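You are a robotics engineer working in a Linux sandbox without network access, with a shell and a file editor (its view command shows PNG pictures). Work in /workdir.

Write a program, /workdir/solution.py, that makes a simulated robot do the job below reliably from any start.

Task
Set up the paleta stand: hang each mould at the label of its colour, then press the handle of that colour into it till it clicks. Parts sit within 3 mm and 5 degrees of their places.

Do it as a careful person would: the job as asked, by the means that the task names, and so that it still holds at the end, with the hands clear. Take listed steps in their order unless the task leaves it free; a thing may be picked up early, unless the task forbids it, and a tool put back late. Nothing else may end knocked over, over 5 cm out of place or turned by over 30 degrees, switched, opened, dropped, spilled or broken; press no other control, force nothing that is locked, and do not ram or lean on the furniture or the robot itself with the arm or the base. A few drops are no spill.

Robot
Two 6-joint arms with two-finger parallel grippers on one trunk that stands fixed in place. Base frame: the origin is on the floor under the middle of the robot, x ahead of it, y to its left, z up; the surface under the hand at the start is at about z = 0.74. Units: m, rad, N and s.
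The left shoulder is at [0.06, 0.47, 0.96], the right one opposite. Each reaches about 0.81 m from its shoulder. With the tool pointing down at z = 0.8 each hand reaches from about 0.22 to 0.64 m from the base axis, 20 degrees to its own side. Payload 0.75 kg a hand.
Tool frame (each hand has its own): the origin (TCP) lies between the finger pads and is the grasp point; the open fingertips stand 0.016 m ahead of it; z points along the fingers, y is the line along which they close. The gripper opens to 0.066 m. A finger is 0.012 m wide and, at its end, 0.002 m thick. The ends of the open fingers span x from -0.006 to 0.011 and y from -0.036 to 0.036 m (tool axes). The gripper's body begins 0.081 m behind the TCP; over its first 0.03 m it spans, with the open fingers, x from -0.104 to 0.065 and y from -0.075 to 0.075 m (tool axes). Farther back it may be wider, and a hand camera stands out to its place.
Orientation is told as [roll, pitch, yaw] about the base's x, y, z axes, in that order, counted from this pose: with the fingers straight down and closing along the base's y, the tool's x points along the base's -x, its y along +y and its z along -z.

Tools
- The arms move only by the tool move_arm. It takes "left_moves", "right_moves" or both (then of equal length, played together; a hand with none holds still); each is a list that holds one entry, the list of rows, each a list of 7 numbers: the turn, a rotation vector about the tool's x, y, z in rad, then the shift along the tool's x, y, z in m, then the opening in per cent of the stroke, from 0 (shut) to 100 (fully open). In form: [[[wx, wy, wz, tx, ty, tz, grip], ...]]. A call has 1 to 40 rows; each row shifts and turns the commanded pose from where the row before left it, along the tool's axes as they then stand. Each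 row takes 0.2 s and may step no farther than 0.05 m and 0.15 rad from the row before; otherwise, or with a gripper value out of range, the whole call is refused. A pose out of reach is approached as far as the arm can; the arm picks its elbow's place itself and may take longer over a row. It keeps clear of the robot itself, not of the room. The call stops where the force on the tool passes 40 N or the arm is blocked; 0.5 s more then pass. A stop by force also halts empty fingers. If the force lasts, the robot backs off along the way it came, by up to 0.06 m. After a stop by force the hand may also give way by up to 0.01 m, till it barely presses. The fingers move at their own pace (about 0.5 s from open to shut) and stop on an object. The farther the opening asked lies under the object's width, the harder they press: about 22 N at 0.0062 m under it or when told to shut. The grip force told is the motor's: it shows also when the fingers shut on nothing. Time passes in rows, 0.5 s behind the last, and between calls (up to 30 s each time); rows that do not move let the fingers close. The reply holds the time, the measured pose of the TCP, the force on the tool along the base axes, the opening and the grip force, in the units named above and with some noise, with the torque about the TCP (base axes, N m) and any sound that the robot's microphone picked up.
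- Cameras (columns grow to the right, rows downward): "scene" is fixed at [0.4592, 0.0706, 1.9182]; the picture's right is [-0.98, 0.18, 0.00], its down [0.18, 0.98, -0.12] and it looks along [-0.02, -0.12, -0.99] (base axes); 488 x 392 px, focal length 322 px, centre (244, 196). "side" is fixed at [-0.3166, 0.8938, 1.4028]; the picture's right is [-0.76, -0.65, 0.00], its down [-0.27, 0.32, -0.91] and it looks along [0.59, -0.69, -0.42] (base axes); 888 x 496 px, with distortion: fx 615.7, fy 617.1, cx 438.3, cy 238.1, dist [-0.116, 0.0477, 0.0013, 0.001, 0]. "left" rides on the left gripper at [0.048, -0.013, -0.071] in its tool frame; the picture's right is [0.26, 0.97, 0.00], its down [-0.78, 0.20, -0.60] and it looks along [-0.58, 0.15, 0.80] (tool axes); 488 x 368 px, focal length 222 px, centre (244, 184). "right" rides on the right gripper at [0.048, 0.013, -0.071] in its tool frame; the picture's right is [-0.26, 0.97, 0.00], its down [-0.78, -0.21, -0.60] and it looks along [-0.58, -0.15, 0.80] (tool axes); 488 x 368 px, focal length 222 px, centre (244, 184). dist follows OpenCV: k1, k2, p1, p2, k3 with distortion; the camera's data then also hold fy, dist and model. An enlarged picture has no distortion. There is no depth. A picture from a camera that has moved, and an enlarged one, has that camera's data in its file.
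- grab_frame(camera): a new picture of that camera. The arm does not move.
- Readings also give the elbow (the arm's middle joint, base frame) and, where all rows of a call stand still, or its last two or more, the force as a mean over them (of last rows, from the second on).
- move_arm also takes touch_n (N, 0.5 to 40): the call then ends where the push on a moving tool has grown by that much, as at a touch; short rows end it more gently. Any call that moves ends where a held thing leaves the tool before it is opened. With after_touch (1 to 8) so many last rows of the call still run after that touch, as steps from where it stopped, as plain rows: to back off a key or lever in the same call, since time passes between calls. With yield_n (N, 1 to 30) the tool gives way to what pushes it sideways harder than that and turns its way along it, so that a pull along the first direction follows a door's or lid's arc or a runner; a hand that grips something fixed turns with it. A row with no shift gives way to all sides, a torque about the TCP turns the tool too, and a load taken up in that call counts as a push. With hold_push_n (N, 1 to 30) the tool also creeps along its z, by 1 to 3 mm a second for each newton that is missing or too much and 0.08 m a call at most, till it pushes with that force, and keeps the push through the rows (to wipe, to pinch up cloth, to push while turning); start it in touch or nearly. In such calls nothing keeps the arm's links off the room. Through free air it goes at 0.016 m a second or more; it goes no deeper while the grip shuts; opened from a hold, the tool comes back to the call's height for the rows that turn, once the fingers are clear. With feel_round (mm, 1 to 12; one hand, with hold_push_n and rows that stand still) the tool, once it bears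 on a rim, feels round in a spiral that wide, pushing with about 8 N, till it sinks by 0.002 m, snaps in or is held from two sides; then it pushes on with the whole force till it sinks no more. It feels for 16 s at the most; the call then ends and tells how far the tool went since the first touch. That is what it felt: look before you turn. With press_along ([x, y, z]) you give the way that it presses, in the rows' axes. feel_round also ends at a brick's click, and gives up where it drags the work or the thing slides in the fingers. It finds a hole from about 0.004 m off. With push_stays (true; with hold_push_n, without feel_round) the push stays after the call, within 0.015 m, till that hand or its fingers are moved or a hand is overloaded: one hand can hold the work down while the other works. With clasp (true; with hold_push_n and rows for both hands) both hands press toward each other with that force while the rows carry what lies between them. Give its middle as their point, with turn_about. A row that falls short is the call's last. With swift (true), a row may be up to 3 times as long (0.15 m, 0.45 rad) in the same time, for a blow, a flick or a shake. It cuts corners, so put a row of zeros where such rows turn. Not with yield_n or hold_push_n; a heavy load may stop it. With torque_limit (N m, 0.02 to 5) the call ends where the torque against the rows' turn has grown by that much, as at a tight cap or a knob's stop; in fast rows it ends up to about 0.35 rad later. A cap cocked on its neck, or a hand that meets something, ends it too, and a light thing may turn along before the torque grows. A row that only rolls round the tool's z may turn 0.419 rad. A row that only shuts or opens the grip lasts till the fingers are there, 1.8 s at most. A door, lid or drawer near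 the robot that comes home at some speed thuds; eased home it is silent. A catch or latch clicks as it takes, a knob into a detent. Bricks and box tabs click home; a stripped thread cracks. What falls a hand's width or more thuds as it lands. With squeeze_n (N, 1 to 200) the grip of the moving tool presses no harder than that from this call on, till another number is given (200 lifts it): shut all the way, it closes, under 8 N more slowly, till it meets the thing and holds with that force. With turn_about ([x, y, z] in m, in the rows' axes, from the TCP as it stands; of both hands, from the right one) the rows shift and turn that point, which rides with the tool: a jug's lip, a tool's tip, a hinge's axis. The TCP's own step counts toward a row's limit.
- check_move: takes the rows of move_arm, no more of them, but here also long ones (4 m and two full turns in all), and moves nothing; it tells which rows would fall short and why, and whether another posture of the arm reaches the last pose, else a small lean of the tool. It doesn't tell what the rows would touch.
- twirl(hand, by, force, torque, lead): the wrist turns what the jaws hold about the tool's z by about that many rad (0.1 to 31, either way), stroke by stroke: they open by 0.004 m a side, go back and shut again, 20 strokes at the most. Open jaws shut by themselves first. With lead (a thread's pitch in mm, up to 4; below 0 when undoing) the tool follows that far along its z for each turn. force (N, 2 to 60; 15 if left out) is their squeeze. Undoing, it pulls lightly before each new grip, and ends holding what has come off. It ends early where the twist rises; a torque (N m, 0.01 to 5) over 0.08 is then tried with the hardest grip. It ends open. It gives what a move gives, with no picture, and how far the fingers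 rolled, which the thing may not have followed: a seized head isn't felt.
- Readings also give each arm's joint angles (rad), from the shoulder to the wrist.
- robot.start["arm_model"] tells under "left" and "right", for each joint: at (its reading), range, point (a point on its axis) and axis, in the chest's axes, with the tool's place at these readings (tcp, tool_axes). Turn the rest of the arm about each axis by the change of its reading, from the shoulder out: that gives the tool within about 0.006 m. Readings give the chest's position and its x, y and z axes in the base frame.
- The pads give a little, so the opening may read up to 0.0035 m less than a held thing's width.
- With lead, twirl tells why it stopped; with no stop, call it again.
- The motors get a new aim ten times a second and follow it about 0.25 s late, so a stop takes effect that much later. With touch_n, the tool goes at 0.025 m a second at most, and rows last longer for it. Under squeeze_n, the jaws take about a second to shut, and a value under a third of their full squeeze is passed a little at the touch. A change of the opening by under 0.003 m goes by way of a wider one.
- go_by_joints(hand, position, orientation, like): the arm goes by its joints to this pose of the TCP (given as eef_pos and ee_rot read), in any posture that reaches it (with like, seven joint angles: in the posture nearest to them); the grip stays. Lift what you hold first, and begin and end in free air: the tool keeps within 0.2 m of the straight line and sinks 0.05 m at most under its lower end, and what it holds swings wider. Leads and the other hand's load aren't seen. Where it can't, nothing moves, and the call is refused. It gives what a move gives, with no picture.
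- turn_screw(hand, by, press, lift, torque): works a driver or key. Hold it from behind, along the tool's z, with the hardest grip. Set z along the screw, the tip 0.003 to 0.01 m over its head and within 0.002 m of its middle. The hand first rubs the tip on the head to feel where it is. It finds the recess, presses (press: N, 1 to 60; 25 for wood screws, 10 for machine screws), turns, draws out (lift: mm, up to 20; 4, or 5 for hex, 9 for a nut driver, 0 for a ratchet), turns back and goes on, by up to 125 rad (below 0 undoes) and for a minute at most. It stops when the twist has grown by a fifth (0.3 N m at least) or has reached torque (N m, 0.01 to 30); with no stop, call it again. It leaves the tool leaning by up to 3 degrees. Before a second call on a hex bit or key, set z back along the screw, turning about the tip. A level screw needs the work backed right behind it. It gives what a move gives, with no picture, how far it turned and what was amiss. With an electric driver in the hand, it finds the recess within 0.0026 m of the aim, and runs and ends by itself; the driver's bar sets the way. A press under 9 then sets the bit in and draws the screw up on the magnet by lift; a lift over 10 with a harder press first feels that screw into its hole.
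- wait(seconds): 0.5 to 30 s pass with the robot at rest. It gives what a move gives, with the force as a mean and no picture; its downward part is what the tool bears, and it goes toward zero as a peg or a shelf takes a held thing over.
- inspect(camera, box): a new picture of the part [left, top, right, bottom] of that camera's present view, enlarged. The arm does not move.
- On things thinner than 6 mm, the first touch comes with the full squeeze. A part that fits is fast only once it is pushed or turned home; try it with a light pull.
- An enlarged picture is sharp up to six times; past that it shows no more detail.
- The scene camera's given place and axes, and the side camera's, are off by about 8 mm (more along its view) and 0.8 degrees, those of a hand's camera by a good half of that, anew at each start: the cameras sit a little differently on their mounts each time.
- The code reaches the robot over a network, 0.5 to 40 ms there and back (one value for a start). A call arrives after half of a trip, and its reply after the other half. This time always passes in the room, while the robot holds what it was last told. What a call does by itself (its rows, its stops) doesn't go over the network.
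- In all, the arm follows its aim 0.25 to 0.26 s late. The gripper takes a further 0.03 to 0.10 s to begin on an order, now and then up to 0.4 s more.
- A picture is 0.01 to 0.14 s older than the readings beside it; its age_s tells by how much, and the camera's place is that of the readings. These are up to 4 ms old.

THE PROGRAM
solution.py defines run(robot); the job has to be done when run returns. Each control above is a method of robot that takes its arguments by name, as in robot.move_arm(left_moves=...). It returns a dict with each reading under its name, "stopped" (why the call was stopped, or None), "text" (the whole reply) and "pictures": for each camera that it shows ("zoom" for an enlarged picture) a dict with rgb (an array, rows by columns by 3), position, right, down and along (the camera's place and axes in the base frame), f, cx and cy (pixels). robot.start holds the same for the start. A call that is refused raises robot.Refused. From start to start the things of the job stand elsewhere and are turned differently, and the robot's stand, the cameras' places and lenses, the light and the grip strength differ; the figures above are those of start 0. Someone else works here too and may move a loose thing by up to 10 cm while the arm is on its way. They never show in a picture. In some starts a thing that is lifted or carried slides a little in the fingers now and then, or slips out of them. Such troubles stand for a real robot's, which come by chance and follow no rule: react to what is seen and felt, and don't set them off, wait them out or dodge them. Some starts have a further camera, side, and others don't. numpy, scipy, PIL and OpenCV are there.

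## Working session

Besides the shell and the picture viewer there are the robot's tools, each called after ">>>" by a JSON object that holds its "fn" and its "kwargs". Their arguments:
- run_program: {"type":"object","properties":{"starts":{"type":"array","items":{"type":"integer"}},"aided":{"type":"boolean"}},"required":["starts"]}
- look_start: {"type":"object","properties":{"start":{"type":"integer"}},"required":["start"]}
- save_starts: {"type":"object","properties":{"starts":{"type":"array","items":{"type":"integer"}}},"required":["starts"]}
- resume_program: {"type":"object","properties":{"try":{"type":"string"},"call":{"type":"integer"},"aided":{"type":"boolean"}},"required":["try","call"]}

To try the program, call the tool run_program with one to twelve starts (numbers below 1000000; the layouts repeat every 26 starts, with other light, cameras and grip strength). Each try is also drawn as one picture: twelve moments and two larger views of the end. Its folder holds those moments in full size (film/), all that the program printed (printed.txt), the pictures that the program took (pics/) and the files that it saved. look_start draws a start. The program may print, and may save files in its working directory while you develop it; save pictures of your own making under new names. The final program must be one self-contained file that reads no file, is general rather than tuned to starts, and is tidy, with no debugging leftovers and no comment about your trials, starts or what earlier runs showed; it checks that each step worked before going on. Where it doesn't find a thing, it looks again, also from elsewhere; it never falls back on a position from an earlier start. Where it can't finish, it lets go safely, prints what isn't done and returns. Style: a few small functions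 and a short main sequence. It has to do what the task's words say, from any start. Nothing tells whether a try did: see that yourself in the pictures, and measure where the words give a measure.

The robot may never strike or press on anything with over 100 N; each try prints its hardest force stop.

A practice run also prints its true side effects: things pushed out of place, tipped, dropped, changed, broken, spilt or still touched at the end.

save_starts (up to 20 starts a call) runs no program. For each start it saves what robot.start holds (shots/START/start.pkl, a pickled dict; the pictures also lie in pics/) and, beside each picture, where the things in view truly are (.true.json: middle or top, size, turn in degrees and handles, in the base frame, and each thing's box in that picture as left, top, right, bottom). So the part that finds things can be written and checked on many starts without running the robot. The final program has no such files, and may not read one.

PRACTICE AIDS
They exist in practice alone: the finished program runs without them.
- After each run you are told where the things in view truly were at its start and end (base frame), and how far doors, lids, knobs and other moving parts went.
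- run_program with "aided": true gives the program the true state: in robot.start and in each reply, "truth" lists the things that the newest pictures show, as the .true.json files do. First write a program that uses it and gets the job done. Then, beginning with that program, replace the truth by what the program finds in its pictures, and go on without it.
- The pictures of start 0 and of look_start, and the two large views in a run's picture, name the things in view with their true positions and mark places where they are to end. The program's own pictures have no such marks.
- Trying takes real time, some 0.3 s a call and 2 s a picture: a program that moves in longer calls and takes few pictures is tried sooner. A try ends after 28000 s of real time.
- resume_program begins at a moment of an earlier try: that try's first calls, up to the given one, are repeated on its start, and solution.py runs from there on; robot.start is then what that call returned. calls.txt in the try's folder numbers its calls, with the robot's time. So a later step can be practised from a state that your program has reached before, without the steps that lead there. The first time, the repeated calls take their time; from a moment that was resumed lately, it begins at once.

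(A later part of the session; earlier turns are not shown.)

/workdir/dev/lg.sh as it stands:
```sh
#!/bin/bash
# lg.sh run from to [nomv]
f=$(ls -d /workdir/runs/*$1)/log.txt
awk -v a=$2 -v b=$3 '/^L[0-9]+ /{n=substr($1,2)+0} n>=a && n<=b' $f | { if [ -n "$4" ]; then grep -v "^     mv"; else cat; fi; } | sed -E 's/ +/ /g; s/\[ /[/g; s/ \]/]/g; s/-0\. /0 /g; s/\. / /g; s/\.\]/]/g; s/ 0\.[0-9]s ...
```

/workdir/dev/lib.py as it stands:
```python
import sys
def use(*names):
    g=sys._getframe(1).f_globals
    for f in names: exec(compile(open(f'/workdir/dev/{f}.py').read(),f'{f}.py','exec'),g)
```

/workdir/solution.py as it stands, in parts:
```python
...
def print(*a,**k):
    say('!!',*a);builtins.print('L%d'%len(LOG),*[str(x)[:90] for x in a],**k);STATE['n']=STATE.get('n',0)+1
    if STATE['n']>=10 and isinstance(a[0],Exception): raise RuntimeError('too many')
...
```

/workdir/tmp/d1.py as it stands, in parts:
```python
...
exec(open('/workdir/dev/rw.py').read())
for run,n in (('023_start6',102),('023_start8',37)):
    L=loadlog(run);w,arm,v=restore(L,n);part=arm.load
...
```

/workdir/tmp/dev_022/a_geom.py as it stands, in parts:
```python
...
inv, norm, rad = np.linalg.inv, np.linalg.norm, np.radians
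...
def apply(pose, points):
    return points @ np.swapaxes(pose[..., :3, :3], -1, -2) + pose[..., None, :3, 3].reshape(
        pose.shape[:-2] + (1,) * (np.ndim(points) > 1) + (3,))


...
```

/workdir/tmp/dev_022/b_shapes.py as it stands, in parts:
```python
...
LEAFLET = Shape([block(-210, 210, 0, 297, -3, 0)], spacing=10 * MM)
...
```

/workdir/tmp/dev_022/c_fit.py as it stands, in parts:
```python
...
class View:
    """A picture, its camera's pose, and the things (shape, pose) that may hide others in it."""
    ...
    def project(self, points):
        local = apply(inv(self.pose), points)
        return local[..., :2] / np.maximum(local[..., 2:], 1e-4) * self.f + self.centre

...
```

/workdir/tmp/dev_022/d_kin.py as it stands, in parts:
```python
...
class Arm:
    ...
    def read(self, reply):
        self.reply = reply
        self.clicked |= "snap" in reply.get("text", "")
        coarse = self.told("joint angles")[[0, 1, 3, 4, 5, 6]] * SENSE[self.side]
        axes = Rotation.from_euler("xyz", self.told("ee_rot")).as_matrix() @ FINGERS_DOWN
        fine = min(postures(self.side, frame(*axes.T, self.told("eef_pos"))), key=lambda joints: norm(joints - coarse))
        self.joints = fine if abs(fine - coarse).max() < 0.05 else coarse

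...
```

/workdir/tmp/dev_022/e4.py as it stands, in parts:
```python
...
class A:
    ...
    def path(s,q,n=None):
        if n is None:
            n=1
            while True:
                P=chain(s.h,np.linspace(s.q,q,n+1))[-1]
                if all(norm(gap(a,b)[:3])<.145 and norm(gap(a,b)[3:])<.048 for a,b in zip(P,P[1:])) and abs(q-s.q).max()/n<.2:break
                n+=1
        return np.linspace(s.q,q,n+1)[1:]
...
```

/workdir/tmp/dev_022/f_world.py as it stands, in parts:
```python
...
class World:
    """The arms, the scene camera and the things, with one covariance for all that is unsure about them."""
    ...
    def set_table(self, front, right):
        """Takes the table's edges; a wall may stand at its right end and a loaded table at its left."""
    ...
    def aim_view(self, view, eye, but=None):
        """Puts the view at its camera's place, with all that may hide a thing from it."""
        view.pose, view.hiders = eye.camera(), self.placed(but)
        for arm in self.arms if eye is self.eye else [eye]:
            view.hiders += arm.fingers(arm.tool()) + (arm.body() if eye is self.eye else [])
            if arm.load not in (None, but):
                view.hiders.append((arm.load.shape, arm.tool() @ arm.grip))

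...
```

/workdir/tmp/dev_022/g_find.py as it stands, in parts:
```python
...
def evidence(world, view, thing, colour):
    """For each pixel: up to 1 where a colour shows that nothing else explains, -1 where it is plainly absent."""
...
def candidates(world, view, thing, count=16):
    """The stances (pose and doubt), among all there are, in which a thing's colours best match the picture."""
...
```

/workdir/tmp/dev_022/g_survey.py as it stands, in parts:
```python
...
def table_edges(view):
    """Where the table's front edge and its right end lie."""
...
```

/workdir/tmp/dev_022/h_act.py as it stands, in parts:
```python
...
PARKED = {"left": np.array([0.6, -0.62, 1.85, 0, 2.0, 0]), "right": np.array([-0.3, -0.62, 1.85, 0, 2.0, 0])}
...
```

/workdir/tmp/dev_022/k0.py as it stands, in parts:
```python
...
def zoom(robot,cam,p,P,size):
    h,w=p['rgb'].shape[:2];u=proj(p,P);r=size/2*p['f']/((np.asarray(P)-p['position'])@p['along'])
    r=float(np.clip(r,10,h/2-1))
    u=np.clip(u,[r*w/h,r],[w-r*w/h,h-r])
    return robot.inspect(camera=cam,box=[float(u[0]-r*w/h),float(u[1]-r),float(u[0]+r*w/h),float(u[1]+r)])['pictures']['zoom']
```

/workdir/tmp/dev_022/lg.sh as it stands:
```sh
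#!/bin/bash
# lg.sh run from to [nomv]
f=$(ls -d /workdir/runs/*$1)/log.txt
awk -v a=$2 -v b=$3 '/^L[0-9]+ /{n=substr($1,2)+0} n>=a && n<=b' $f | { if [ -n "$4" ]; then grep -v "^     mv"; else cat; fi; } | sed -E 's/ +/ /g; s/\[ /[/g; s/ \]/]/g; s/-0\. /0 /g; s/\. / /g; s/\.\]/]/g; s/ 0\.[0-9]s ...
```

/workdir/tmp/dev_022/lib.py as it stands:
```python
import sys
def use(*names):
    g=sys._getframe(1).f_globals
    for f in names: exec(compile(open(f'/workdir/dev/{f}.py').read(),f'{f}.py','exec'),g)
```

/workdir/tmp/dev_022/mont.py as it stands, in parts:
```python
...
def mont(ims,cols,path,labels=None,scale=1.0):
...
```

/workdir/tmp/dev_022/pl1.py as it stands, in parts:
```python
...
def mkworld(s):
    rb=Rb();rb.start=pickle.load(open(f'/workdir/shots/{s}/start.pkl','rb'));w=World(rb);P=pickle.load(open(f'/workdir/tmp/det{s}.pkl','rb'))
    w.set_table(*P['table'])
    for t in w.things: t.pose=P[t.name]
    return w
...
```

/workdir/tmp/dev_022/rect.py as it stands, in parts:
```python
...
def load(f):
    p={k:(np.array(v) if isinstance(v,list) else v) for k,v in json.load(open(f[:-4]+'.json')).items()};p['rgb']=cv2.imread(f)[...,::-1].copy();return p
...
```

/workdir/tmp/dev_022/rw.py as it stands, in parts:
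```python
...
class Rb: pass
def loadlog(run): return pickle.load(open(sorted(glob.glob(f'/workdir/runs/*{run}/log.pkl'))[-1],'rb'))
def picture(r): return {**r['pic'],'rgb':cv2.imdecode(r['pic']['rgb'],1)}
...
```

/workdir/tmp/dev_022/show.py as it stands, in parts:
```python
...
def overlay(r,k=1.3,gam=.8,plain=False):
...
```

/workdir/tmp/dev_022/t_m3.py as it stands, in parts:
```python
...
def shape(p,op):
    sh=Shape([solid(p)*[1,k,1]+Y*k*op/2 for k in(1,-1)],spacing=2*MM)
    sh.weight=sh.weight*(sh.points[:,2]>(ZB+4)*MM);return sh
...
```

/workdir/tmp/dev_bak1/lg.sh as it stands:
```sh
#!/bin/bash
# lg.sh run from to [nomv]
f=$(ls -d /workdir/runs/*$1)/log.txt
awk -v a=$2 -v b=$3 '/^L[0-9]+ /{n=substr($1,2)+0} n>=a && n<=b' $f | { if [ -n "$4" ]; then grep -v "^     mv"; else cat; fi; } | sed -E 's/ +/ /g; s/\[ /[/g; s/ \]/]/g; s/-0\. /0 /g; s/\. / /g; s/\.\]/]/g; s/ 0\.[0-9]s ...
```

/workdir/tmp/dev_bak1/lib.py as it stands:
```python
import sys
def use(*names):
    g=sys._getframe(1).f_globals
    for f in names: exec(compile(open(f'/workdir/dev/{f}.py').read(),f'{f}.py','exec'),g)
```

```bash
cd /workdir/dev && W=170 ./lg.sh 023_start10 139 140 | tail -12;  W=170 ./lg.sh 023_start10 156 164; cat show.py | head -30
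```

```text
L139 r t502 d [0 0 -0.1 0.3 -0.1 0.5] wm:34/38 st:27/28 load:48/50 d[0 0.7 -0.3 0.1 0.2 0.1] E[-6 -4 4] tilt 1/0 rel[-1 0 3]
 mv r 8 err [-0.1 -0.5 0 -0.2 0.3 -0.1] q F [-5.9 -3.7 5.8] o22.9
 mv r 8 err [-0.1 0 0.1 0 1.8 -0.4] q F [-5.8 -4 4.7] o22.9
 mv r 3 err [0.3 0.1 -0.2 -0.2 -0.8 0] q F [7.1 5.2 -7.1] o22.9
 mv r 7 err [0.2 -0.1 0 -0.2 -0.5 2.2] q F [-5.5 -2.6 7.5] o22.9
 mv r 1 err [0.2 -0.3 0 -0.4 -0.3 3.6] q F [-5.2 -1.8 7.3] o22.9
 mv r 1 err [0.2 -0.5 0.1 -0.1 0.1 5.1] q F [-8.8 -3.3 9] o22.9 heard: snap
## let_go
 mv r 39 err [0 0 -0.2 0.5 1 0.3] q F [4.9 3.4 -8.7] o30.7
L140 r t510 d [0 0.3 0 0.5 0.1 -1.9] st:39/52 pm:36/38 wm:15/21 yh:28/31 wh:47/54 E[-7 -3 1] tilt 0/0
## pick ph r-12 w9 p90v> [700.9 -484.8 757.8]
 mv r 319 err [0.1 0.1 -0.1 0.7 -1.9 -0.9] q [-0.35, 0.65, 1.39, 0.9, 0.89, -1.22] F [2.8 -1.1 3.6] o33.7
L156 r t560 d [0.1 -0.3 0.1 0.5 2.2 4.6] pm:51/51 st:70/70 load:62/62 d[-0.1 0.2 0.1 0.1 0 -0.1] E[-4 -3 2] tilt 1/1 rel[0 0 1]
 mv r 8 err [0.3 -0.2 0.1 2.5 -0.6 3.7] q F [-2.1 -2.7 2.8] o22.9
 mv r 16 err [-0.3 0 -0.2 1 -2 -0.6] q F [3 0.7 3.4] o22.9
 mv r 11 err [0 0.2 0.1 0.5 -1.6 -0.3] q F [-3.6 -4.5 3.3] o22.9
 mv r 11 err [-0.1 0.1 -0.1 -0.8 -1.5 -0] q F [-3.2 -5.8 4.5] o22.9
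 mv r 14 err [-0.2 -0.1 -0.1 -0.6 -1.4 -2.4] q F [-4.6 -7.4 4] o22.9
 mv r 7 err [0.3 -0.3 0.1 0.7 2 4.1] q F [-0.9 -1.1 -5.7] o22.9
 mv r 9 err [0 0.5 -0.1 0 1.1 -4.3] q F [-2 -1.9 2.1] o22.9
L157 r t565 d [0 -0.1 0.1 0.2 0.3 1.3] pm:24/25 st:48/48 load:40/41 d[-0.2 -0.4 -0.3 0.2 0.2 -0.5] E[-5 -4 5] tilt 1/0 rel[1 0 4]
 mv r 3 err [-0.2 0.5 -0.1 -1 -0.3 -2.6] q F [7.6 8 -6.1] o22.9
 mv r 4 err [0 0.2 -0.2 -0.3 -0.7 1] q F [6.3 7.6 -5] o22.9
L158 r t567 d [0 0.1 0 0 -0.1 -0.5] pm:28/29 st:50/50 load:40/40 d[-0.2 0 -0.1 0.1 0.1 -0.1] E[-5 -4 4] tilt 0/1 rel[-1 -1 3]
 mv r 4 err [0.5 -0.6 0.1 1.1 0.8 2.5] q F [-6.9 -6.7 5.6] o22.9
 mv r 4 err [-0.3 0 0 0.1 0.1 -1.3] q F [1.3 2.7 0.3] o22.9
L159 r t569 d [0 0 0 0.1 0 0.3] pm:24/27 st:49/49 load:41/41 d[0 0.1 -0.2 0 0.1 0] E[-5 -4 4] tilt 1/1 rel[0 -1 3]
 mv r 7 err [-0.1 0.1 0.1 -0.6 -0.9 -0.3] q F [2.2 1.8 3.2] o22.9
 mv r 5 err [-0.1 0 0 0.7 -0.2 1.1] q F [-5.4 -6.1 4.1] o22.9
 mv r 6 err [0.2 -0.5 0.1 1 0.3 3.9] q F [-7 -6.9 6.5] o22.9
 mv r 0 err [0.3 -0.6 -0.1 1.2 0.2 5.6] q F [-4.8 -5.4 6.8] o22.9
 mv r 0 err [0.4 -0.8 -0.1 1.4 0.1 7.4] q F [-6.1 -8.8 6.7] o22.9
 mv r 0 err [0.4 -0.8 -0.2 1.6 0 9] q F [-7.7 -8.6 9.3] o22.9
!! the pink handle did not click
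## recover
 mv r 71 err [0.2 -0.1 0.2 -1.7 0.2 1.8] q F [-1.8 -0.7 -5.3] o22.9 heard: snap
L160 SURVEY le:119/122 st:304/309 ho:244/262 bo:339/339 pm:27/55 gh:41/66 yh:53/59 wh:58/65
## press
 mv r 109 err [0.5 -0.1 -0.2 2.9 2.1 2.3] q F [7.1 6.7 -2.5] o22.9
L161 r t578 d [0 0 0 0 0 0] pm:8/26 st:47/93 st:45/103 [st 35/39 m31] E[4 -1 5] tilt 0/8 rel[24 -111 5] 1.6s
!! the stand is not where it was
## recover
L162 SURVEY le:119/122 st:144/398 st:145/416 [st 365/368 m362] ho:244/262 bo:339/339 pm:49/126 [pm 37/113 m-26] gh:41/66 yh:63/65 wh:58/65
## press
 mv r 3 err [0 -0.3 0.1 0.4 0.6 4.1] q F [5.5 8.5 -4.5] o22.9
L163 r t582 d [0 0 0 0 0 -0] pm:6/31 st:45/92 st:44/93 [st 34/37 m31] E[4 -1 4] tilt 0/8 rel[19 -109 4] 1.9s
!! the stand is not where it was
## recover
L164 SURVEY le:119/122 st:142/398 st:145/422 [st 365/368 m362] ho:246/262 bo:339/339 pm:49/126 [pm 50/126 m-13] gh:42/66 yh:62/65 wh:60/65
## lay_down
 mv r 181 err [-0.4 -0.2 0.1 2.1 -3.5 -2.3] q [0.8, 0.6, 1.29, 0.35, 1.17, -1.44] F [-9.3 -8.2 -0.8] o22.9
from lib import use
use('a_geom','b_shapes','c_fit','d_kin','dbg')
def shape_of(n): return {'stand':STAND,'holder':HOLDER,'board':BOARD,'leaflet':LEAFLET}.get(n) or (MOULD if 'mould' in n else HANDLE)
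def loadlog(run):
    return pickle.load(open(sorted(glob.glob(f'/workdir/runs/*{run}/log.pkl'))[-1],'rb'))
def picture(r): return {**r['pic'],'rgb':cv2.imdecode(r['pic']['rgb'],1)}
def overlay(r,k=1.3,gam=.8,plain=False):
    v=View(picture(r),r['cam']);items=[(shape_of(n),p) for n,p in r['poses'].items() if p is not None];k=k*488/v.size[0]
    if r['load']: items.append((shape_of(r['load']),r['tool']@r['grip']))
    fing=[(s,r['tool']@shift(0,k_*r['opening']/2,0)) for s,k_ in zip(FINGERS,(1,-1))] if r['side'] else []
    im=(np.clip(v.rgb,0,1)**gam*255).astype('u1');im=cv2.resize(im,None,fx=k,fy=k,interpolation=cv2.INTER_CUBIC)
    for it in [] if plain else items:
        v.hiders=fing+[o for o in items if o is not it]
        idx,side,outer,w=visible_edges(v,*it)
        if not len(idx):continue
        u=(v.project(apply(it[1],it[0].points[idx]))+.5)*k-.5
        for p,o in zip(u,outer): cv2.circle(im,(int(p[0]*16),int(p[1]*16)),12,(255,0,0) if o else (0,80,255),-1,cv2.LINE_AA,4)
    return im[:int(368*k*v.size[0]/488+.5)] if __name__=="__main__" else im
if __name__=='__main__':
    L=loadlog(sys.argv[1]);ids=sys.argv[2:]
    k=2 if len(ids)<=2 else 1.3 if len(ids)<=6 else 1
    mont([overlay(L[int(i.strip('p'))],k,plain='p' in i) for i in ids],2 if len(ids) in(2,4) else min(len(ids),3 if len(ids)<=9 else 4),'/workdir/tmp/a.png',ids)
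```

```bash
cd /workdir && awk '{print substr($0,1,110)}' runs/023_start10/calls.txt | grep -n " 47[2-8]\.\| 57[0-4]\." | head -30; head -3 runs/022_start4/calls.txt | cut -c1-150; awk '{print substr($0,1,110)}' runs/022_start4/calls.txt | grep " 50[2-8]\."
```

```text
427:427 472.5 s move_arm
428:428 472.6 s grab_frame
429:429 473.5 s move_arm
430:430 474.3 s move_arm
431:431 475.0 s move_arm
432:432 475.7 s move_arm
433:433 477.3 s move_arm
434:434 478.0 s move_arm
435:435 478.7 s move_arm
548:548 570.4 s move_arm
549:549 572.0 s move_arm
550:550 572.7 s move_arm
551:551 573.4 s move_arm
552:552 574.1 s move_arm
1 1.0 s go_by_joints
2 4.1 s move_arm
3 5.0 s go_by_joints
424 502.6 s move_arm
425 503.5 s move_arm
426 504.3 s move_arm
427 505.8 s move_arm
428 506.5 s move_arm
429 507.3 s move_arm
```

```bash
cd /workdir/dev && cat > e9.py <<'EOF'
import numpy as np
from scipy.spatial.transform import Rotation
def run(robot):
    def show(r,tag):
        print(tag,'t%.1f'%r['time_s'],np.round(np.array(r['right_eef_pos'])*1000,1),r['right_ee_rot'],r['right_ft_force'],r['right_opening'],[l for l in r['text'].split('\n') if not l.startswith(('left','right','chest','time','head','stops so'))])
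    r=robot.start;show(r,'start')
    R=Rotation.from_euler('xyz',r['right_ee_rot']).as_matrix()@np.diag([-1.,1,-1])
    r=robot.move_arm(right_moves=[[[0,0,0,0,0,0,0]]*2],hold_push_n=16,feel_round=4,press_along=(-R[2]).tolist());show(r,'feel')
    r=robot.move_arm(right_moves=[[[0,0,0,0,0,0,0]]*2]);show(r,'still')
    r=robot.move_arm(right_moves=[[[0,0,0,0,0,0,47]]]);show(r,'open')
    r=robot.move_arm(right_moves=[[[0,0,0,0,0,-.015,47]]*3]);show(r,'back')
    robot.grab_frame(camera='right')
EOF
cp e9.py ../solution.py
```

```text
(no output)
```

>>> {"fn": "resume_program", "kwargs": {"try": "023_start10", "call": 435, "aided": true}}

```text
start 10: the program ran to its end; ended at 488 s after 5 calls; force stops 0; side effects: none; picture: runs/024_start10/film.png
truly, at the start (base frame, m): paleta stand middle [0.584, -0.136, 0.779], turned -84.0 degrees; green paleta mould middle [0.498, 0.144, 0.765], turned -90.0 degrees; pink paleta mould middle [0.498, 0.288, 0.765], turned -90.0 degrees; yellow paleta mould middle [0.498, 0.072, 0.765], turned -90.0 degrees; white paleta mould middle [0.498, 0.216, 0.765], turned -90.0 degrees; green paleta handle middle [0.415, -0.483, 0.807], turned 82.0 degrees; pink paleta handle middle [0.707, -0.479, 0.758], turned 27.0 degrees; yellow paleta handle middle [0.449, -0.3, 0.758], turned -119.0 degrees; white paleta handle middle [0.618, -0.424, 0.756], turned 85.0 degrees; mould board middle [0.498, 0.18, 0.748], turned -90.0 degrees; handle holder middle [0.49, -0.453, 0.78], turned -94.0 degrees
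truly, at the end (base frame, m): paleta stand middle [0.584, -0.136, 0.779], turned -84.0 degrees; green paleta mould middle [0.572, -0.031, 0.796], turned 96.0 degrees; pink paleta mould middle [0.579, -0.101, 0.796], turned 96.0 degrees; yellow paleta mould middle [0.588, -0.17, 0.796], turned 97.0 degrees; white paleta mould middle [0.596, -0.239, 0.796], turned 96.0 degrees; green paleta handle middle [0.572, -0.031, 0.831], turned -83.0 degrees; pink paleta handle middle [0.707, -0.479, 0.758], turned 27.0 degrees; yellow paleta handle middle [0.588, -0.17, 0.831], turned 97.0 degrees; white paleta handle middle [0.596, -0.239, 0.831], turned -83.0 degrees; handle holder middle [0.49, -0.453, 0.78], turned -94.0 degrees; paleta leaflet middle [0.785, -0.188, 0.873], turned -89.0 degrees; mould board middle [0.498, 0.18, 0.748], turned -90.0 degrees
start t478.7 [ 575.1 -212.6  878.1] [-0.326, 1.468, 3.011] [-3.2, -1.6, 11.1] 0.0229 []
feel t484.8 [ 572.  -214.6  872.1] [-0.395, 1.484, 2.946] [-2.8, -1.8, 3.3] 0.0229 ['the right tool went since the first touch: [-0.0027, -0.0021, -0.0056]', 'heard: snap', 'stopped in row 2 (right hand): it sank and bears again, or is held from two sides; the commanded pose is now the measured one']
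still t485.8 [ 572.1 -214.6  872.2] [-0.396, 1.484, 2.944] [-3.0, -1.5, 0.9] 0.0229 []
open t487.0 [ 572.1 -214.6  872.3] [-0.398, 1.484, 2.943] [-1.3, -0.6, 1.9] 0.0307 []
back t488.1 [ 530.1 -223.8  864. ] [-0.23, 1.469, 3.112] [6.2, 3.4, -7.8] 0.0307 []
```

```bash
cd /workdir/dev; W=170 ./lg.sh 023_start5 66 72; W=170 ./lg.sh 023_start5 73 81 1; W=170 ./lg.sh 023_start5 96 101 1; echo; W=170 ./lg.sh 023_start10 104 108; echo;  W=170 ./lg.sh 023_start7 131 136 1
```

```text
L66 r t265 d [-0.1 0 -0.3 -1.1 -0.8 -0.4] st:45/51 ho:96/123 ph:84/92 wh:80/80 gh:65/65 E[-1 -7 0] tilt 0/0
 mv r 7 err [0 0.1 0.1 0.5 2.1 0.7] q F [1.9 1.5 4] o34.8
 mv r 10 err [-0.1 0.2 0.1 -0.7 0.3 0.4] q F [1.9 1.3 3.8] o34.8
 mv r 9 err [-0.3 0 0 0.6 -0.2 0.7] q F [1.3 1.7 3.3] o34.8
L67 r t267 d [0.1 -0.1 -0.1 0 -0.2 -0.2] st:28/29 ho:117/154 ph:76/83 wh:67/70 gh:65/65 E[-1 -7 1] tilt 0/0
 mv r 8 err [0 0 -0.1 0.2 -0.7 0.4] q F [1.4 1.8 3.8] o34.8
 mv r 9 err [0 0 0 -0.4 -0.1 -0.9] q F [0.6 0.9 4.1] o34.8
L68 r t269 d [0 -0.1 0 0 0 0.1] ho:107/151 ph:70/77 wh:44/44 gh:70/75 E[-1 -7 1] tilt 0/0
 mv r 76 err [0.3 -0.1 -0.5 -1.5 0 2.1] q F [-0.9 0.5 -6.4] o6.8
L69 r t272 d [0.1 0 0 0.1 0.5 -0] ho:77/124 ph:89/98 load:39/41 d[-0.5 0.4 0.1 0.9 0.1 0.4] E[0 -6 0] tilt 1/1 rel[3 -2 0]
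## press
 mv r 458 err [-0.1 0.2 -0.1 0.5 1.2 0] q [0.77, 0.78, 0.36, 0.36, 1.79, 2.39] F [-9.7 -10.9 -6.4] o6.8
L70 r t277 d [0.1 0 0.1 -0.4 0.4 0.1] st:62/62 load:27/38 d[0.3 0.5 0.1 0.4 -0.2 0.4] E[-2 -5 3] tilt 0/3 rel[2 -1 3]
 mv r 113 err [0.2 -0.1 0 1.7 0 4.3] q [0.8, 0.71, 0.87, 0.34, 1.35, 2.3] F [15.3 14.3 2.6] o6.8
L71 r t279 d [0 0 0.1 -0.3 0.3 -0] bo:96/108 st:70/71 load:29/36 d[0.5 0 0.2 -0.4 -0.4 0.8] E[-3 -6 3] tilt 0/2 rel[1 -1 3]
 mv r 2 err [0.3 -0.4 0 1.2 0.7 9.4] q F [11.9 11.4 2.5] o6.8
!! something is in the right hand's way
## recover
 mv r 35 err [-0.1 0 -0.1 0.4 2.2 -0.4] q F [-13.1 -14.5 -5.5] o6.8
L72 SURVEY le:95/114 le:95/114 st:163/188 ho:79/230 ho:204/230 bo:261/275 pm:42/45 ym:65/80 wm:73/111 ph:125/126 yh:123/129 wh:10/58 wh:36/79 [wh 125/127 m128]
## press
 mv r 83 err [0.2 -0.1 0.1 0.3 1.2 1] q [0.78, 0.76, 0.4, 0.34, 1.77, 2.38] F [-10.9 -11.7 -5.8] o6.8
L73 r t288 d [-0.1 0 0 0.1 -0.4 -0.2] st:63/63 load:29/37 d[0.6 0.8 0.2 0.8 -0.4 0.2] E[-3 -5 3] tilt 1/1 rel[1 0 3]
L74 r t290 d [0.2 0 0 -0.3 -0.1 -0.2] bo:92/106 st:93/94 load:29/34 d[1.6 -0.2 1.2 -0.5 -0.6 -1.9] E[-5 -6 5] tilt 2/1 rel[-1 -1 5]
L75 r t294 d [0.1 0 0 0.1 -0.1 -0.6] bo:86/87 st:84/88 load:28/34 d[-0.1 -0.1 -0.2 -0.2 0.2 0.3] E[-5 -7 3] tilt 1/1 rel[0 -1 3]
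## let_go
L76 r t299 d [0 -0.1 0.1 -0.3 0 -0.4] st:176/184 bo:81/83 pm:56/73 ym:50/64 wm:26/31 gh:53/57 E[-5 -6 -0] tilt 0/0
## peek
L77 r t302 d [0 0.3 0 0 0.4 2.1] st:71/78 ho:88/123 ph:89/94 yh:97/116 wh:126/129 E[-3 -5 0] tilt 105/105
 examined wh wh:126/129
## pick ph r-3 w24 p82^ [521.5 -478.3 757.1]
L78 r t306 d [-0.3 -0.1 -0.2 0.1 1 -2.6] ho:51/60 wh:20/26 ph:118/124 E[-1 -5 -1] tilt 106/105
L79 r t308 d [0 0 0 0 -0.3 0.3] ho:30/30 wh:26/36 ph:98/117 ph:113/122 E[-1 1 -6] tilt 106/105
!! there is less room at the pink handle than it seemed
## recover
L80 SURVEY le:95/114 le:95/114 st:304/321 ho:229/254 bo:311/330 pm:87/106 ym:74/110 wm:72/111 gh:65/65 ph:125/126 yh:127/129 wh:124/127
## pick yh r-3 w24 p82^ [279.6 -312.2 758.1]
L81 r t317 d [-0.1 0.1 0 -0.7 -0.3 0.6] st:29/37 ho:114/156 wh:40/40 yh:119/124 E[-2 -6 -0] tilt 106/105
L96 r t371 d [0 0 0 0 0 0] load:117/120 d[0 -0.1 -0.1 0.1 0 -0.1] E[-2 -6 -1] tilt 68/68 rel[2 -1 -1]
L97 r t373 d [0 0 0 0 0 0] load:112/120 d[0 0 0 0 0 -0.1] E[-2 -5 -0] tilt 68/68 rel[3 0 -0]
## let_go
L98 r t376 d [0 0 0 0.1 0.1 0.4] wh:125/128 E[-3 -5 0] tilt 70/71
## pick wh r-0 w9 p7^ [633.2 -452.4 763]
L99 r t385 d [0.1 0.1 -0.2 -0.1 0.6 -3.3] ph:41/47 wh:44/44 E[-1 -2 -2] tilt 70/71
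!! the right arm finds no free way
## recover
L100 SURVEY le:95/114 le:95/114 st:301/318 ho:231/254 bo:309/330 pm:87/106 wm:70/111 gh:65/65 ph:125/126 yh:42/65 wh:88/95
## pick wh r-0 w9 p52^ [635 -451 760.6]
L101 r t395 d [0 0 0.1 0.4 -0.3 -0.6] ph:91/98 wh:70/76 E[-1 -4 -2] tilt 70/71

L104 r t397 d [0 0 0 0 0 0] ho:20/29 load:57/63 d[0.1 0.4 -1.3 -1.1 1 -0.2] E[-7 -3 0] tilt 105/105 rel[-2 -1 -1]
## press
 mv r 274 err [0.2 -0.2 -0.3 -1.9 -1 3] q [0.84, 0.27, 1.97, -2.14, 0.81, -0.68] F [0.8 -0.1 -4.4] o22.9
L105 r t403 d [-0.2 0.8 0.1 0.2 -0.8 -2.1] pm:51/53 ym:29/29 st:88/88 load:57/62 d[-0.1 0.1 0.1 -0.3 -0.1 0.2] E[-5 -2 -1] tilt 0/0 rel[-1 0 -2]
 mv r 91 err [-0.2 -0.2 -0.3 0.4 -4.4 1.7] q F [-6.9 -4.5 3.1] o22.9
L106 r t405 d [0.1 0 0.1 -0.6 0.6 2.7] pm:19/20 ym:64/68 st:78/78 load:57/58 d[-0.1 -0.2 -0.2 -0.3 0.1 0.3] E[-6 -2 1] tilt 1/1 rel[-2 0 1]
 mv r 4 err [0.4 -0.5 0.1 2.4 -0.6 7.2] q F [1.3 1.2 3.3] o22.9
!! something is in the right hand's way
## recover
 mv r 37 err [0 -0.2 -0.1 0 -2.9 1.9] q F [-0.1 -0.3 -4.7] o22.9
L107 SURVEY le:119/122 st:317/328 ho:236/251 bo:339/339 pm:92/126 ym:55/55 wm:65/84 gh:42/66 ph:110/116 wh:135/136
## press
 mv r 72 err [0.1 -0.3 -0.2 -1.3 -1.9 2.8] q F [6.8 5.8 -3.2] o22.9
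L108 r t409 d [-0.3 -0.4 -0.2 1.7 -0.7 0.6] pm:56/57 ym:40/41 st:94/94 load:55/59 d[-0.3 -0.2 0.2 0 -0.1 -0.1] E[-3 -3 3] tilt 1/1 rel[1 0 2]
 mv r 90 err [0 -0.1 -0.2 -3.5 -3.3 1.5] q F [-6.8 -5 2.5] o22.9

L131 r t464 d [-0.1 0 0 -0.2 0.2 1.1] ym:21/23 wh:20/40 st:40/40 load:38/38 d[-0.2 -0.7 0 -0.1 0 -0.2] E[4 3 1] tilt 1/1 rel[-1 0 1]
## let_go
L132 r t471 d [0.1 0.2 0.1 -0.1 0.5 -1.1] st:61/61 wm:64/64 gh:53/56 ph:35/35 wh:32/73 yh:48/48 E[4 2 -0] tilt 1/0
## pick wh r1 w9 p14^ [542.5 31.2 791.4]
L133 r t480 d [-0.3 -0.1 0.2 -1.9 -1.2 -2.5] st:158/162 ho:41/42 gh:42/43 ph:51/55 wh:0/65 wh:19/65 [wh 58/108 m15] 4.1s
!! the white handle is not where it was
## recover
L134 SURVEY le:69/110 le:68/110 [le 116/116 m116] st:331/332 ho:215/222 bo:318/325 wm:81/111 gh:65/65 ph:65/65 yh:63/65 [wh 65/65 m66]
## peek
L135 r t498 d [-0.1 -0.1 0.1 -0.3 -0.1 -0.6] st:93/93 ho:106/128 wm:44/47 wh:65/65 E[3 2 3] tilt 0/0
 examined wh wh:65/65
## pick wh r2 w24 p0v [455.3 -297.6 819.1]
L136 r t500 d [-0.1 0.1 -0.1 -0.7 0.1 0] st:55/55 ho:90/115 wm:45/46 wh:72/72 E[3 2 3] tilt 0/0
```

```bash
cd /workdir/dev && grep -n "wh" ../runs/023_start7/log.txt | sed -E 's/^([0-9]+):(L[0-9]+|  examined|##)[^w]*(.*)/\2 \3/' | grep -o "^L[0-9]*\|^  examined\|\[wh[^]]*\]\|wh:[0-9/]*" | tr '\n' ' ' | cut -c1-900; python3 - <<'EOF'
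exec(open('/workdir/dev/rw.py').read())
L=loadlog('023_start5')
for n in (66,68,69,70,71,77):
    print(n,[(t['name'][:12],t['centre'],t['yaw'],t['tilt']) for t in L[n]['truth'] if t['name'] in('handle holder','white paleta handle','green paleta handle')],L[n]['joints'].round(2))
EOF
python3 show.py 023_start5 68 69 78 79
```

```text
L0 [wh 58/126 m4] [wh 58/126 m4]   examined [wh 68/102 m37] L6 wh:49/104 L7 wh:12/23 L11 wh:23/67 L12 wh:22/69 L13 wh:24/48 L14 wh:13/33 L24 wh:49/78 L28 wh:12/38 L29 wh:23/68 L30 wh:21/65 L31 wh:18/79 L32 wh:18/53 L38 wh:0/40 L44 wh:29/105 L45 wh:24/89 L46 wh:14/54 L47 wh:17/65 L48 wh:2/38 L60 wh:26/43 L65 wh:15/64 L66 wh:18/74 L67 wh:9/43 L68 wh:15/54 L83 wh:31/56 L87 wh:25/56 L92 wh:24/67 L93 wh:30/67 L94 wh:18/72 L95 wh:16/73 L110 wh:26/51 L111 wh:22/51 L112 wh:20/71 L113 wh:30/86 L131 wh:20/40 L132 wh:32/73 L133 wh:0/65 wh:19/65 [wh 58/108 m15] L134 [wh 65/65 m66] L135 wh:65/65   examined wh:65/65 L136 wh:72/72 L137 wh:63/63 L138 wh:62/62 L139 wh:61/61 L144 wh:64/66 L145 wh:31/65 
66 [('green paleta', [0.314, -0.453, 0.816], -108.0, 0), ('white paleta', [0.412, -0.331, 0.797], 163.0, 2), ('handle holde', [0.366, -0.422, 0.78], -108.0, 0)] [ 0.33  0.02  2.15 -0.26  1.28 -0.76]
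68 [('green paleta', [0.314, -0.453, 0.816], -108.0, 0), ('white paleta', [0.412, -0.331, 0.797], 163.0, 2), ('handle holde', [0.366, -0.422, 0.78], -108.0, 0)] [ 0.29  0.08  2.24 -0.3   1.13 -0.74]
69 [('green paleta', [0.337, -0.454, 0.889], -108.0, 1), ('white paleta', [0.446, -0.284, 0.775], 157.0, 76), ('handle holde', [0.376, -0.423, 0.78], -105.0, 0)] [ 0.26 -0.    2.05 -0.26  1.38 -0.85]
70 [('green paleta', [0.412, -0.012, 1.019], 94.0, 3), ('white paleta', [0.456, -0.284, 0.758], 125.0, 105)] [0.77 0.78 0.36 0.36 1.79 2.39]
71 [('green paleta', [0.413, 0.009, 0.907], 93.0, 2), ('white paleta', [0.456, -0.284, 0.758], 125.0, 105)] [0.8  0.71 0.87 0.34 1.35 2.3 ]
77 [('green paleta', [0.414, 0.007, 0.831], 94.0, 0), ('white paleta', [0.456, -0.284, 0.758], 125.0, 105), ('handle holde', [0.376, -0.423, 0.78], -105.0, 0)] [0.27 0.39 1.69 0.39 1.08 1.22]
```

View /workdir/tmp/a.png

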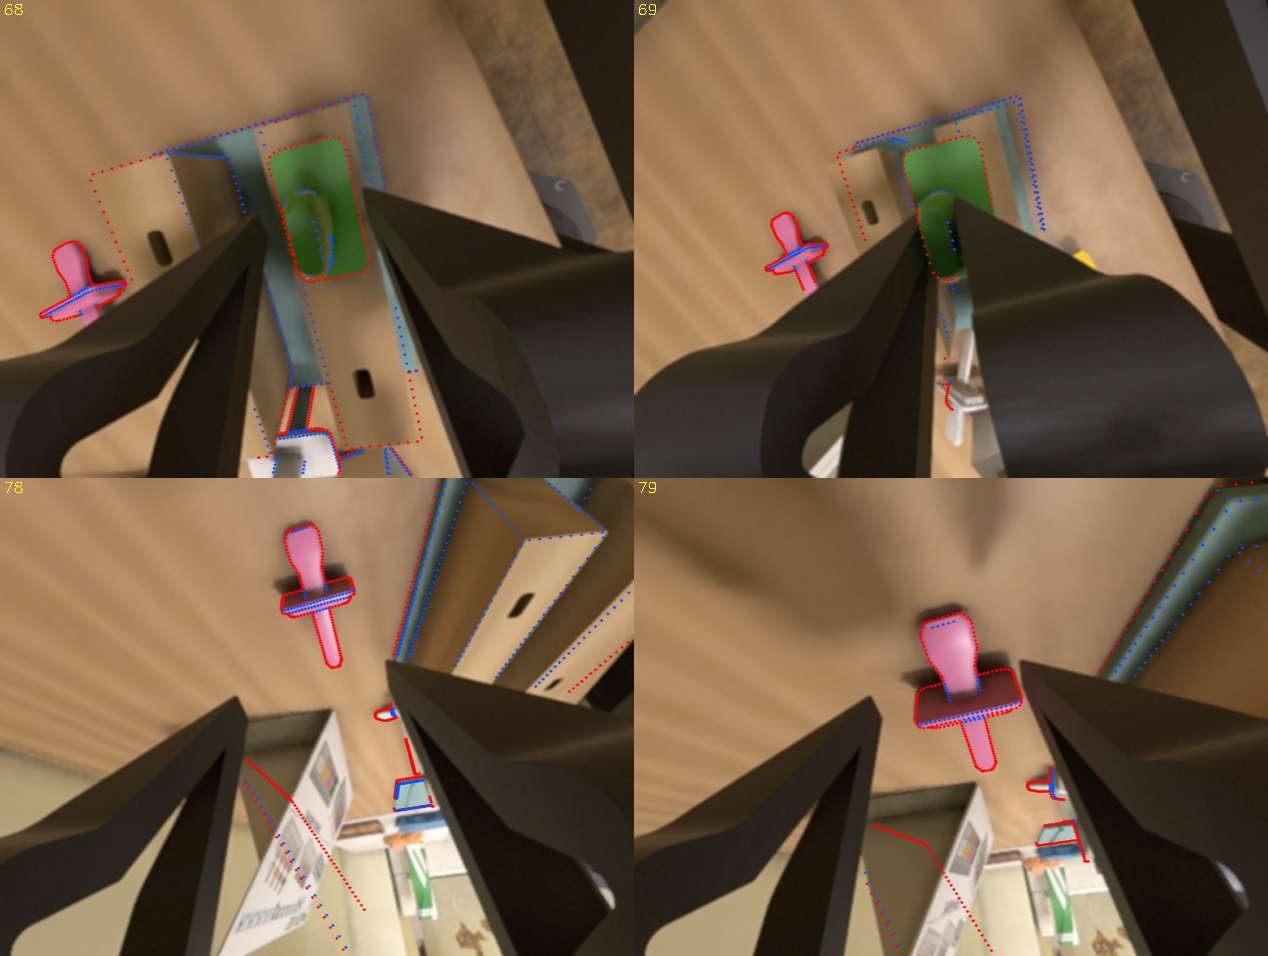

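```bash
cd /workdir/dev && cat > jumps.py <<'EOF'
import pickle,glob,sys,numpy as np,re
for pat in sys.argv[1:]:
  for f in sorted(glob.glob(f'/workdir/runs/{pat}*/log.pkl')):
    L=pickle.load(open(f,'rb'));last={};out=[];held={}
    for n,r in enumerate(L):
        if r['load']: held[r['load']]=n
        for t in r['truth'] or []:
            name=t['name'].replace(' paleta','');c=np.array(t['centre'])
            if name in last:
                m,c0=last[name];d=np.linalg.norm(c-c0)*1000
                if d>3.5 and held.get(name,-9)<m: out.append('%s L%d-%d %.0f'%(''.join(w[0] for w in name.split()) if name.split()[0] in('green','pink','yellow','white') else name.split()[1][:3],m,n,d))
            last[name]=n,c
    le=re.findall(r'le[: ](\d+/\d+)',' '.join(l for l in open(f[:-3]+'txt') if 'SURVEY' in l)[:2000])
    print(f.split('/')[3],'; '.join(out),'| le',*le[:1],*le[-1:])
EOF
python3 jumps.py 022 023; grep -h "^L0" ../runs/023_start7/log.txt ../runs/023_start5/log.txt| cut -c1-330
python3 - <<'EOF'
exec(open('/workdir/dev/show.py').read().split("if __name__=='__main__':\n")[0].replace('__name__=="__main__"','False'))
mont([overlay(loadlog(r)[0],1.3) for r in ('023_start5','023_start7','023_start6','023_start8')],2,'/workdir/tmp/a.png',list('5768'))
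EOF
```

```text
022_start1 blu L3-3 22; blu L3-6 22; blu L6-6 22; blu L7-7 22; blu L7-8 22; blu L8-8 22; blu L8-9 22; blu L9-9 22; blu L9-10 22; blu L10-10 22; blu L15-15 22; blu L15-16 22; blu L16-16 22; blu L17-17 22; blu L17-18 22; blu L18-18 22; blu L19-19 22; blu L19-42 22; blu L42-42 22; blu L43-43 22; blu L43-44 22; blu L44-44 22; blu L44-45 22; blu L45-45 22; blu L45-46 22; blu L46-46 22; hol L103-104 10 | le 121/121 122/122
022_start2 blu L3-3 22; blu L3-4 22; blu L4-4 22; blu L5-5 22; blu L5-6 22; blu L6-6 22; blu L6-7 22; blu L7-7 22; blu L7-8 22; blu L8-8 22; blu L13-13 22; blu L13-14 22; blu L14-14 22; blu L15-15 22; blu L15-16 22; blu L16-16 22; blu L17-17 22; blu L17-31 22; blu L31-31 22; blu L32-32 22; blu L32-33 22; blu L33-33 22; blu L33-34 22; blu L34-34 22; blu L34-35 22; blu L35-35 22 | le 136/140 126/130
022_start3 blu L3-3 22; blu L7-7 22; blu L7-8 22; blu L8-8 22; blu L8-9 22; blu L9-9 22; blu L9-10 22; blu L10-10 22; blu L15-15 22; blu L15-16 22; blu L16-16 22; blu L17-17 22; blu L17-18 22; blu L18-18 22; blu L19-19 22; blu L19-37 22; blu L37-37 22; blu L38-38 22; blu L38-39 22; blu L39-39 22; blu L39-40 22; blu L40-40 22; blu L40-41 22; blu L41-41 22; hol L94-95 12 | le 116/116 116/116
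022_start4 blu L3-3 22; blu L7-7 22; blu L7-8 22; blu L8-8 22; blu L8-9 22; blu L9-9 22; blu L9-10 22; blu L10-10 22; blu L15-15 22; blu L15-16 22; blu L16-16 22; blu L17-17 22; blu L17-18 22; blu L18-18 22; blu L19-19 22; blu L19-43 22; blu L43-43 22; blu L44-44 22; blu L44-45 22; blu L45-45 22; blu L45-46 22; blu L46-46 22; blu L46-47 22; blu L47-47 22; ph L66-67 4; hol L66-67 11 | le 132/132 132/132
023_start10 blu L4-4 22; blu L4-6 22; blu L6-6 22; blu L7-7 22; blu L7-8 22; blu L8-8 22; blu L8-9 22; blu L9-9 22; blu L9-10 22; blu L10-10 22; blu L10-11 22; blu L11-11 22; blu L48-48 22; blu L48-49 22; blu L49-49 22; blu L50-50 22; blu L50-51 22; blu L51-51 22; blu L51-52 22; blu L52-52 22; blu L68-68 22; blu L69-69 22; blu L69-70 22; blu L70-70 22; blu L70-71 22; blu L71-71 22; blu L71-72 22; blu L72-72 22; blu L72-73 22; blu L73-73 22; pm L159-161 159; pm L163-165 207; pm L165-166 114; pm L166-167 23; pm L167-168 31; pm L175-176 40; pm L176-177 293; pm L179-180 106; pm L180-182 106; pm L182-183 108 | le 119/122 119/122
023_start11 blu L3-3 22; blu L3-6 22; blu L6-6 22; blu L7-7 22; blu L7-8 22; blu L8-8 22; blu L8-9 22; blu L9-9 22; blu L9-10 22; blu L10-10 22; blu L10-11 22; blu L11-11 22; blu L17-17 22; blu L17-18 22; blu L18-18 22; blu L19-19 22; blu L19-20 22; blu L20-20 22; blu L21-21 22; blu L21-27 22; blu L27-27 22; blu L28-28 22; blu L28-29 22; blu L29-29 22; blu L29-30 22; blu L30-30 22; blu L30-31 22; blu L31-31 22 | le 127/128 127/128
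023_start12 blu L4-4 22; blu L4-5 22; blu L5-5 22; blu L5-9 22; blu L9-10 22; blu L10-10 22; blu L10-11 22; blu L11-11 22; blu L11-12 22; blu L12-12 22; blu L12-13 22; blu L13-13 22; blu L18-18 22; blu L18-19 22; blu L19-19 22; blu L20-20 22; blu L20-21 22; blu L21-21 22; blu L21-22 22; blu L22-22 22; blu L23-23 22; blu L23-49 22; blu L49-49 22; blu L50-50 22; blu L50-51 22; blu L51-51 22; blu L51-52 22; blu L52-52 22; blu L52-53 22; blu L53-53 22; blu L53-54 22; blu L54-54 22 | le 133/134 132/134
023_start5 blu L3-3 22; blu L3-6 22; blu L6-6 22; blu L6-9 22; blu L9-9 22; blu L10-10 22; blu L10-11 22; blu L11-11 22; blu L11-12 22; blu L12-12 22; blu L12-13 22; blu L13-13 22; blu L18-18 22; blu L19-19 22; blu L19-20 22; blu L20-20 22; blu L20-21 22; blu L21-21 22; blu L21-22 22; blu L22-22 22; blu L46-46 22; blu L47-47 22; blu L47-48 22; blu L48-48 22; blu L48-49 22; blu L49-49 22; blu L49-50 22; blu L50-50 22; wh L68-69 62; hol L68-69 10; wh L69-70 20 | le 94/114 95/114
023_start6 blu L3-3 22; blu L3-5 22; blu L5-5 22; blu L6-6 22; blu L6-7 22; blu L7-7 22; blu L7-8 22; blu L8-8 22; blu L8-9 22; blu L9-9 22; blu L42-42 22; blu L43-43 22; blu L43-44 22; blu L44-44 22; blu L44-45 22; blu L45-45 22; blu L45-46 22; blu L46-46 22; blu L52-52 22; blu L52-53 22; blu L53-53 22; blu L54-54 22; blu L54-55 22; blu L55-55 22; blu L55-56 22; blu L56-56 22; blu L56-57 22; blu L57-57 22 | le 88/108 88/108
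023_start7 blu L3-3 22; blu L7-7 22; blu L7-8 22; blu L8-8 22; blu L8-9 22; blu L9-9 22; blu L9-10 22; blu L10-10 22; blu L33-33 22; blu L33-34 22; blu L34-34 22; blu L35-35 22; blu L35-36 22; blu L36-36 22; blu L37-37 22; blu L37-38 22; blu L38-38 22; blu L39-39 22; blu L39-40 22; blu L40-40 22; blu L40-41 22; blu L41-41 22; blu L42-42 22; blu L43-43 22; blu L43-44 22; blu L44-44 22; blu L44-45 22; blu L45-45 22; blu L45-46 22; blu L46-46 22; blu L51-51 22; blu L51-52 22; blu L52-52 22; blu L53-53 22; blu L53-54 22; blu L54-54 22; blu L54-55 22; blu L55-55 22 | le 70/110 115/115
023_start8 blu L3-3 22; blu L3-6 22; blu L6-6 22; blu L7-7 22; blu L7-8 22; blu L8-8 22; blu L8-9 22; blu L9-9 22; blu L9-10 22; blu L10-10 22; blu L23-23 22; blu L24-24 22; blu L24-25 22; blu L25-25 22; blu L25-26 22; blu L26-26 22; blu L26-27 22; blu L27-27 22 | le 79/113 112/112
023_start9 blu L3-3 22; blu L7-7 22; blu L7-8 22; blu L8-8 22; blu L8-9 22; blu L9-9 22; blu L9-10 22; blu L10-10 22; blu L15-15 22; blu L15-16 22; blu L16-16 22; blu L17-17 22; blu L17-18 22; blu L18-18 22; blu L18-19 22; blu L19-19 22; blu L20-20 22; blu L20-34 22; blu L34-34 22; blu L35-35 22; blu L35-36 22; blu L36-36 22; blu L36-37 22; blu L37-37 22; blu L37-38 22; blu L38-38 22 | le 91/114 93/114
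L0 SURVEY [le 70/110 m38] [st 452/508 m407] [ho 215/222 m209] [bo 307/325 m291] [gm 95/95 m97] [pm 94/94 m97] [ym 93/95 m93] [wm 89/94 m88] [gh 107/117 m104] [ph 111/128 m102] [yh 120/122 m123] [wh 58/126 m4] [wh 58/126 m4]
L0 SURVEY [le 94/114 m78] [st 430/508 m368] [ho 176/221 m140] [bo 307/330 m288] [gm 95/95 m97] [pm 93/93 m83] [ym 93/95 m94] [wm 87/94 m83] [gh 65/65 m66] [ph 125/126 m129] [yh 48/114 m-4] [wh 71/75 m61] [yh 47/114 m-6]
```

View /workdir/tmp/a.png

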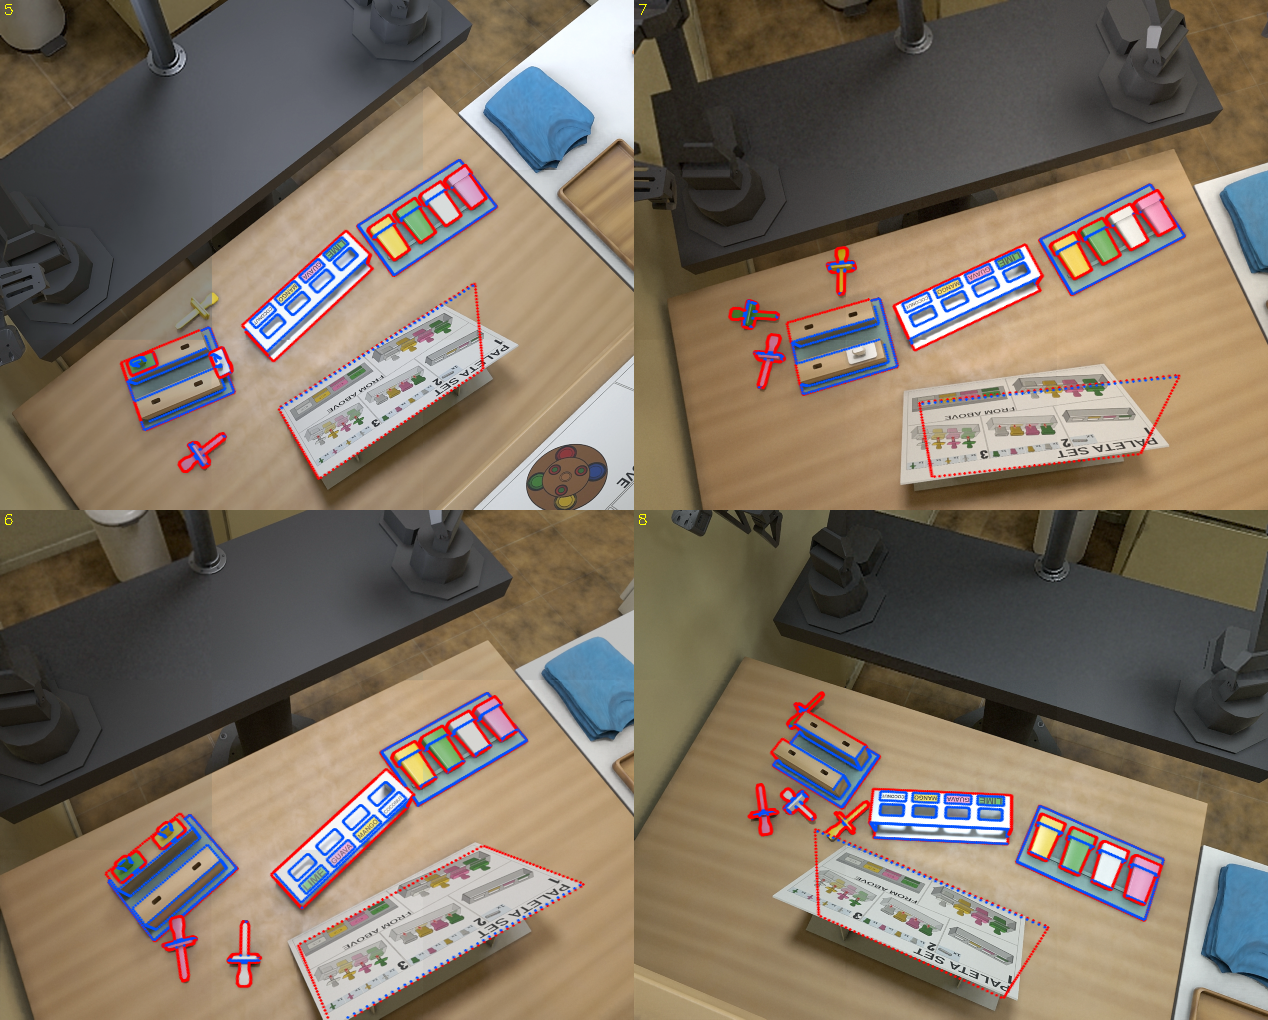

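```bash
cd /workdir/dev && sed -i "s/name=t\['name'\].replace(' paleta','');c=/name=t['name'].replace(' paleta','')\n            if 'blue' in name: continue\n            c=/" jumps.py && cat > /workdir/tmp/d2.py <<'EOF'
import sys;sys.path.insert(0,'/workdir/dev')
exec(open('/workdir/dev/rw.py').read())
ims=[]
for s in (5,7,6,8):
    L=loadlog(f'023_start{s}');r=L[0];rb=Rb();rb.start=pickle.load(open(f'/workdir/shots/{s}/start.pkl','rb'));w=World(rb)
    for a in w.arms: a.joints=PARKED[a.side]
    v=View(picture(r));w.set_table(*table_edges(v));w.aim_view(v,w.eye,w.leaflet)
    c=candidates(w,v,w.leaflet);ev=evidence(w,v,w.leaflet,'white')
    im=np.repeat(((ev+1)*127).astype('u1')[...,None],3,2)
    for k,(p,_) in enumerate(c[:3]):
        cv2.polylines(im,[v.project(apply(p,LEAFLET.corners[[1,3,7,5]])).astype('i4')],True,[(255,0,0),(0,255,0),(0,0,255)][k],3)
    print(s,len(c),im.shape);ims.append(cv2.resize(im,(600,482),interpolation=cv2.INTER_AREA))
    if s==5: crop=picture(r)['rgb']
h,wd=crop.shape[:2]
ims.append(cv2.resize(crop[int(h*.4):int(h*.8),int(wd*.1):int(wd*.5)],(600,482)));ims.append(cv2.resize(rb.start['pictures']['scene']['rgb'],(600,482)))
ims[-1]=cv2.resize(pickle.load(open(f'/workdir/shots/5/start.pkl','rb'))['pictures']['scene']['rgb'],(600,482))
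cv2.imwrite('/workdir/tmp/a.png',np.vstack([np.hstack(ims[:3]),np.hstack(ims[3:])])[...,::-1])
EOF
python3 /workdir/tmp/d2.py; ls ../runs/023_start5/pics | head -20 | tr '\n' ' '
```

```text
5 16 (1176, 1464, 3)
7 16 (1176, 1464, 3)
6 16 (1176, 1464, 3)
8 16 (1176, 1464, 3)
000_left.json 000_left.png 000_right.json 000_right.png 000_scene.json 000_scene.png 000_side.json 000_side.png 006_scene.json 006_scene.png 007_zoom.json 007_zoom.png 008_zoom.json 008_zoom.png 009_zoom.json 009_zoom.png 010_zoom.json 010_zoom.png 011_zoom.json 011_zoom.png 
```

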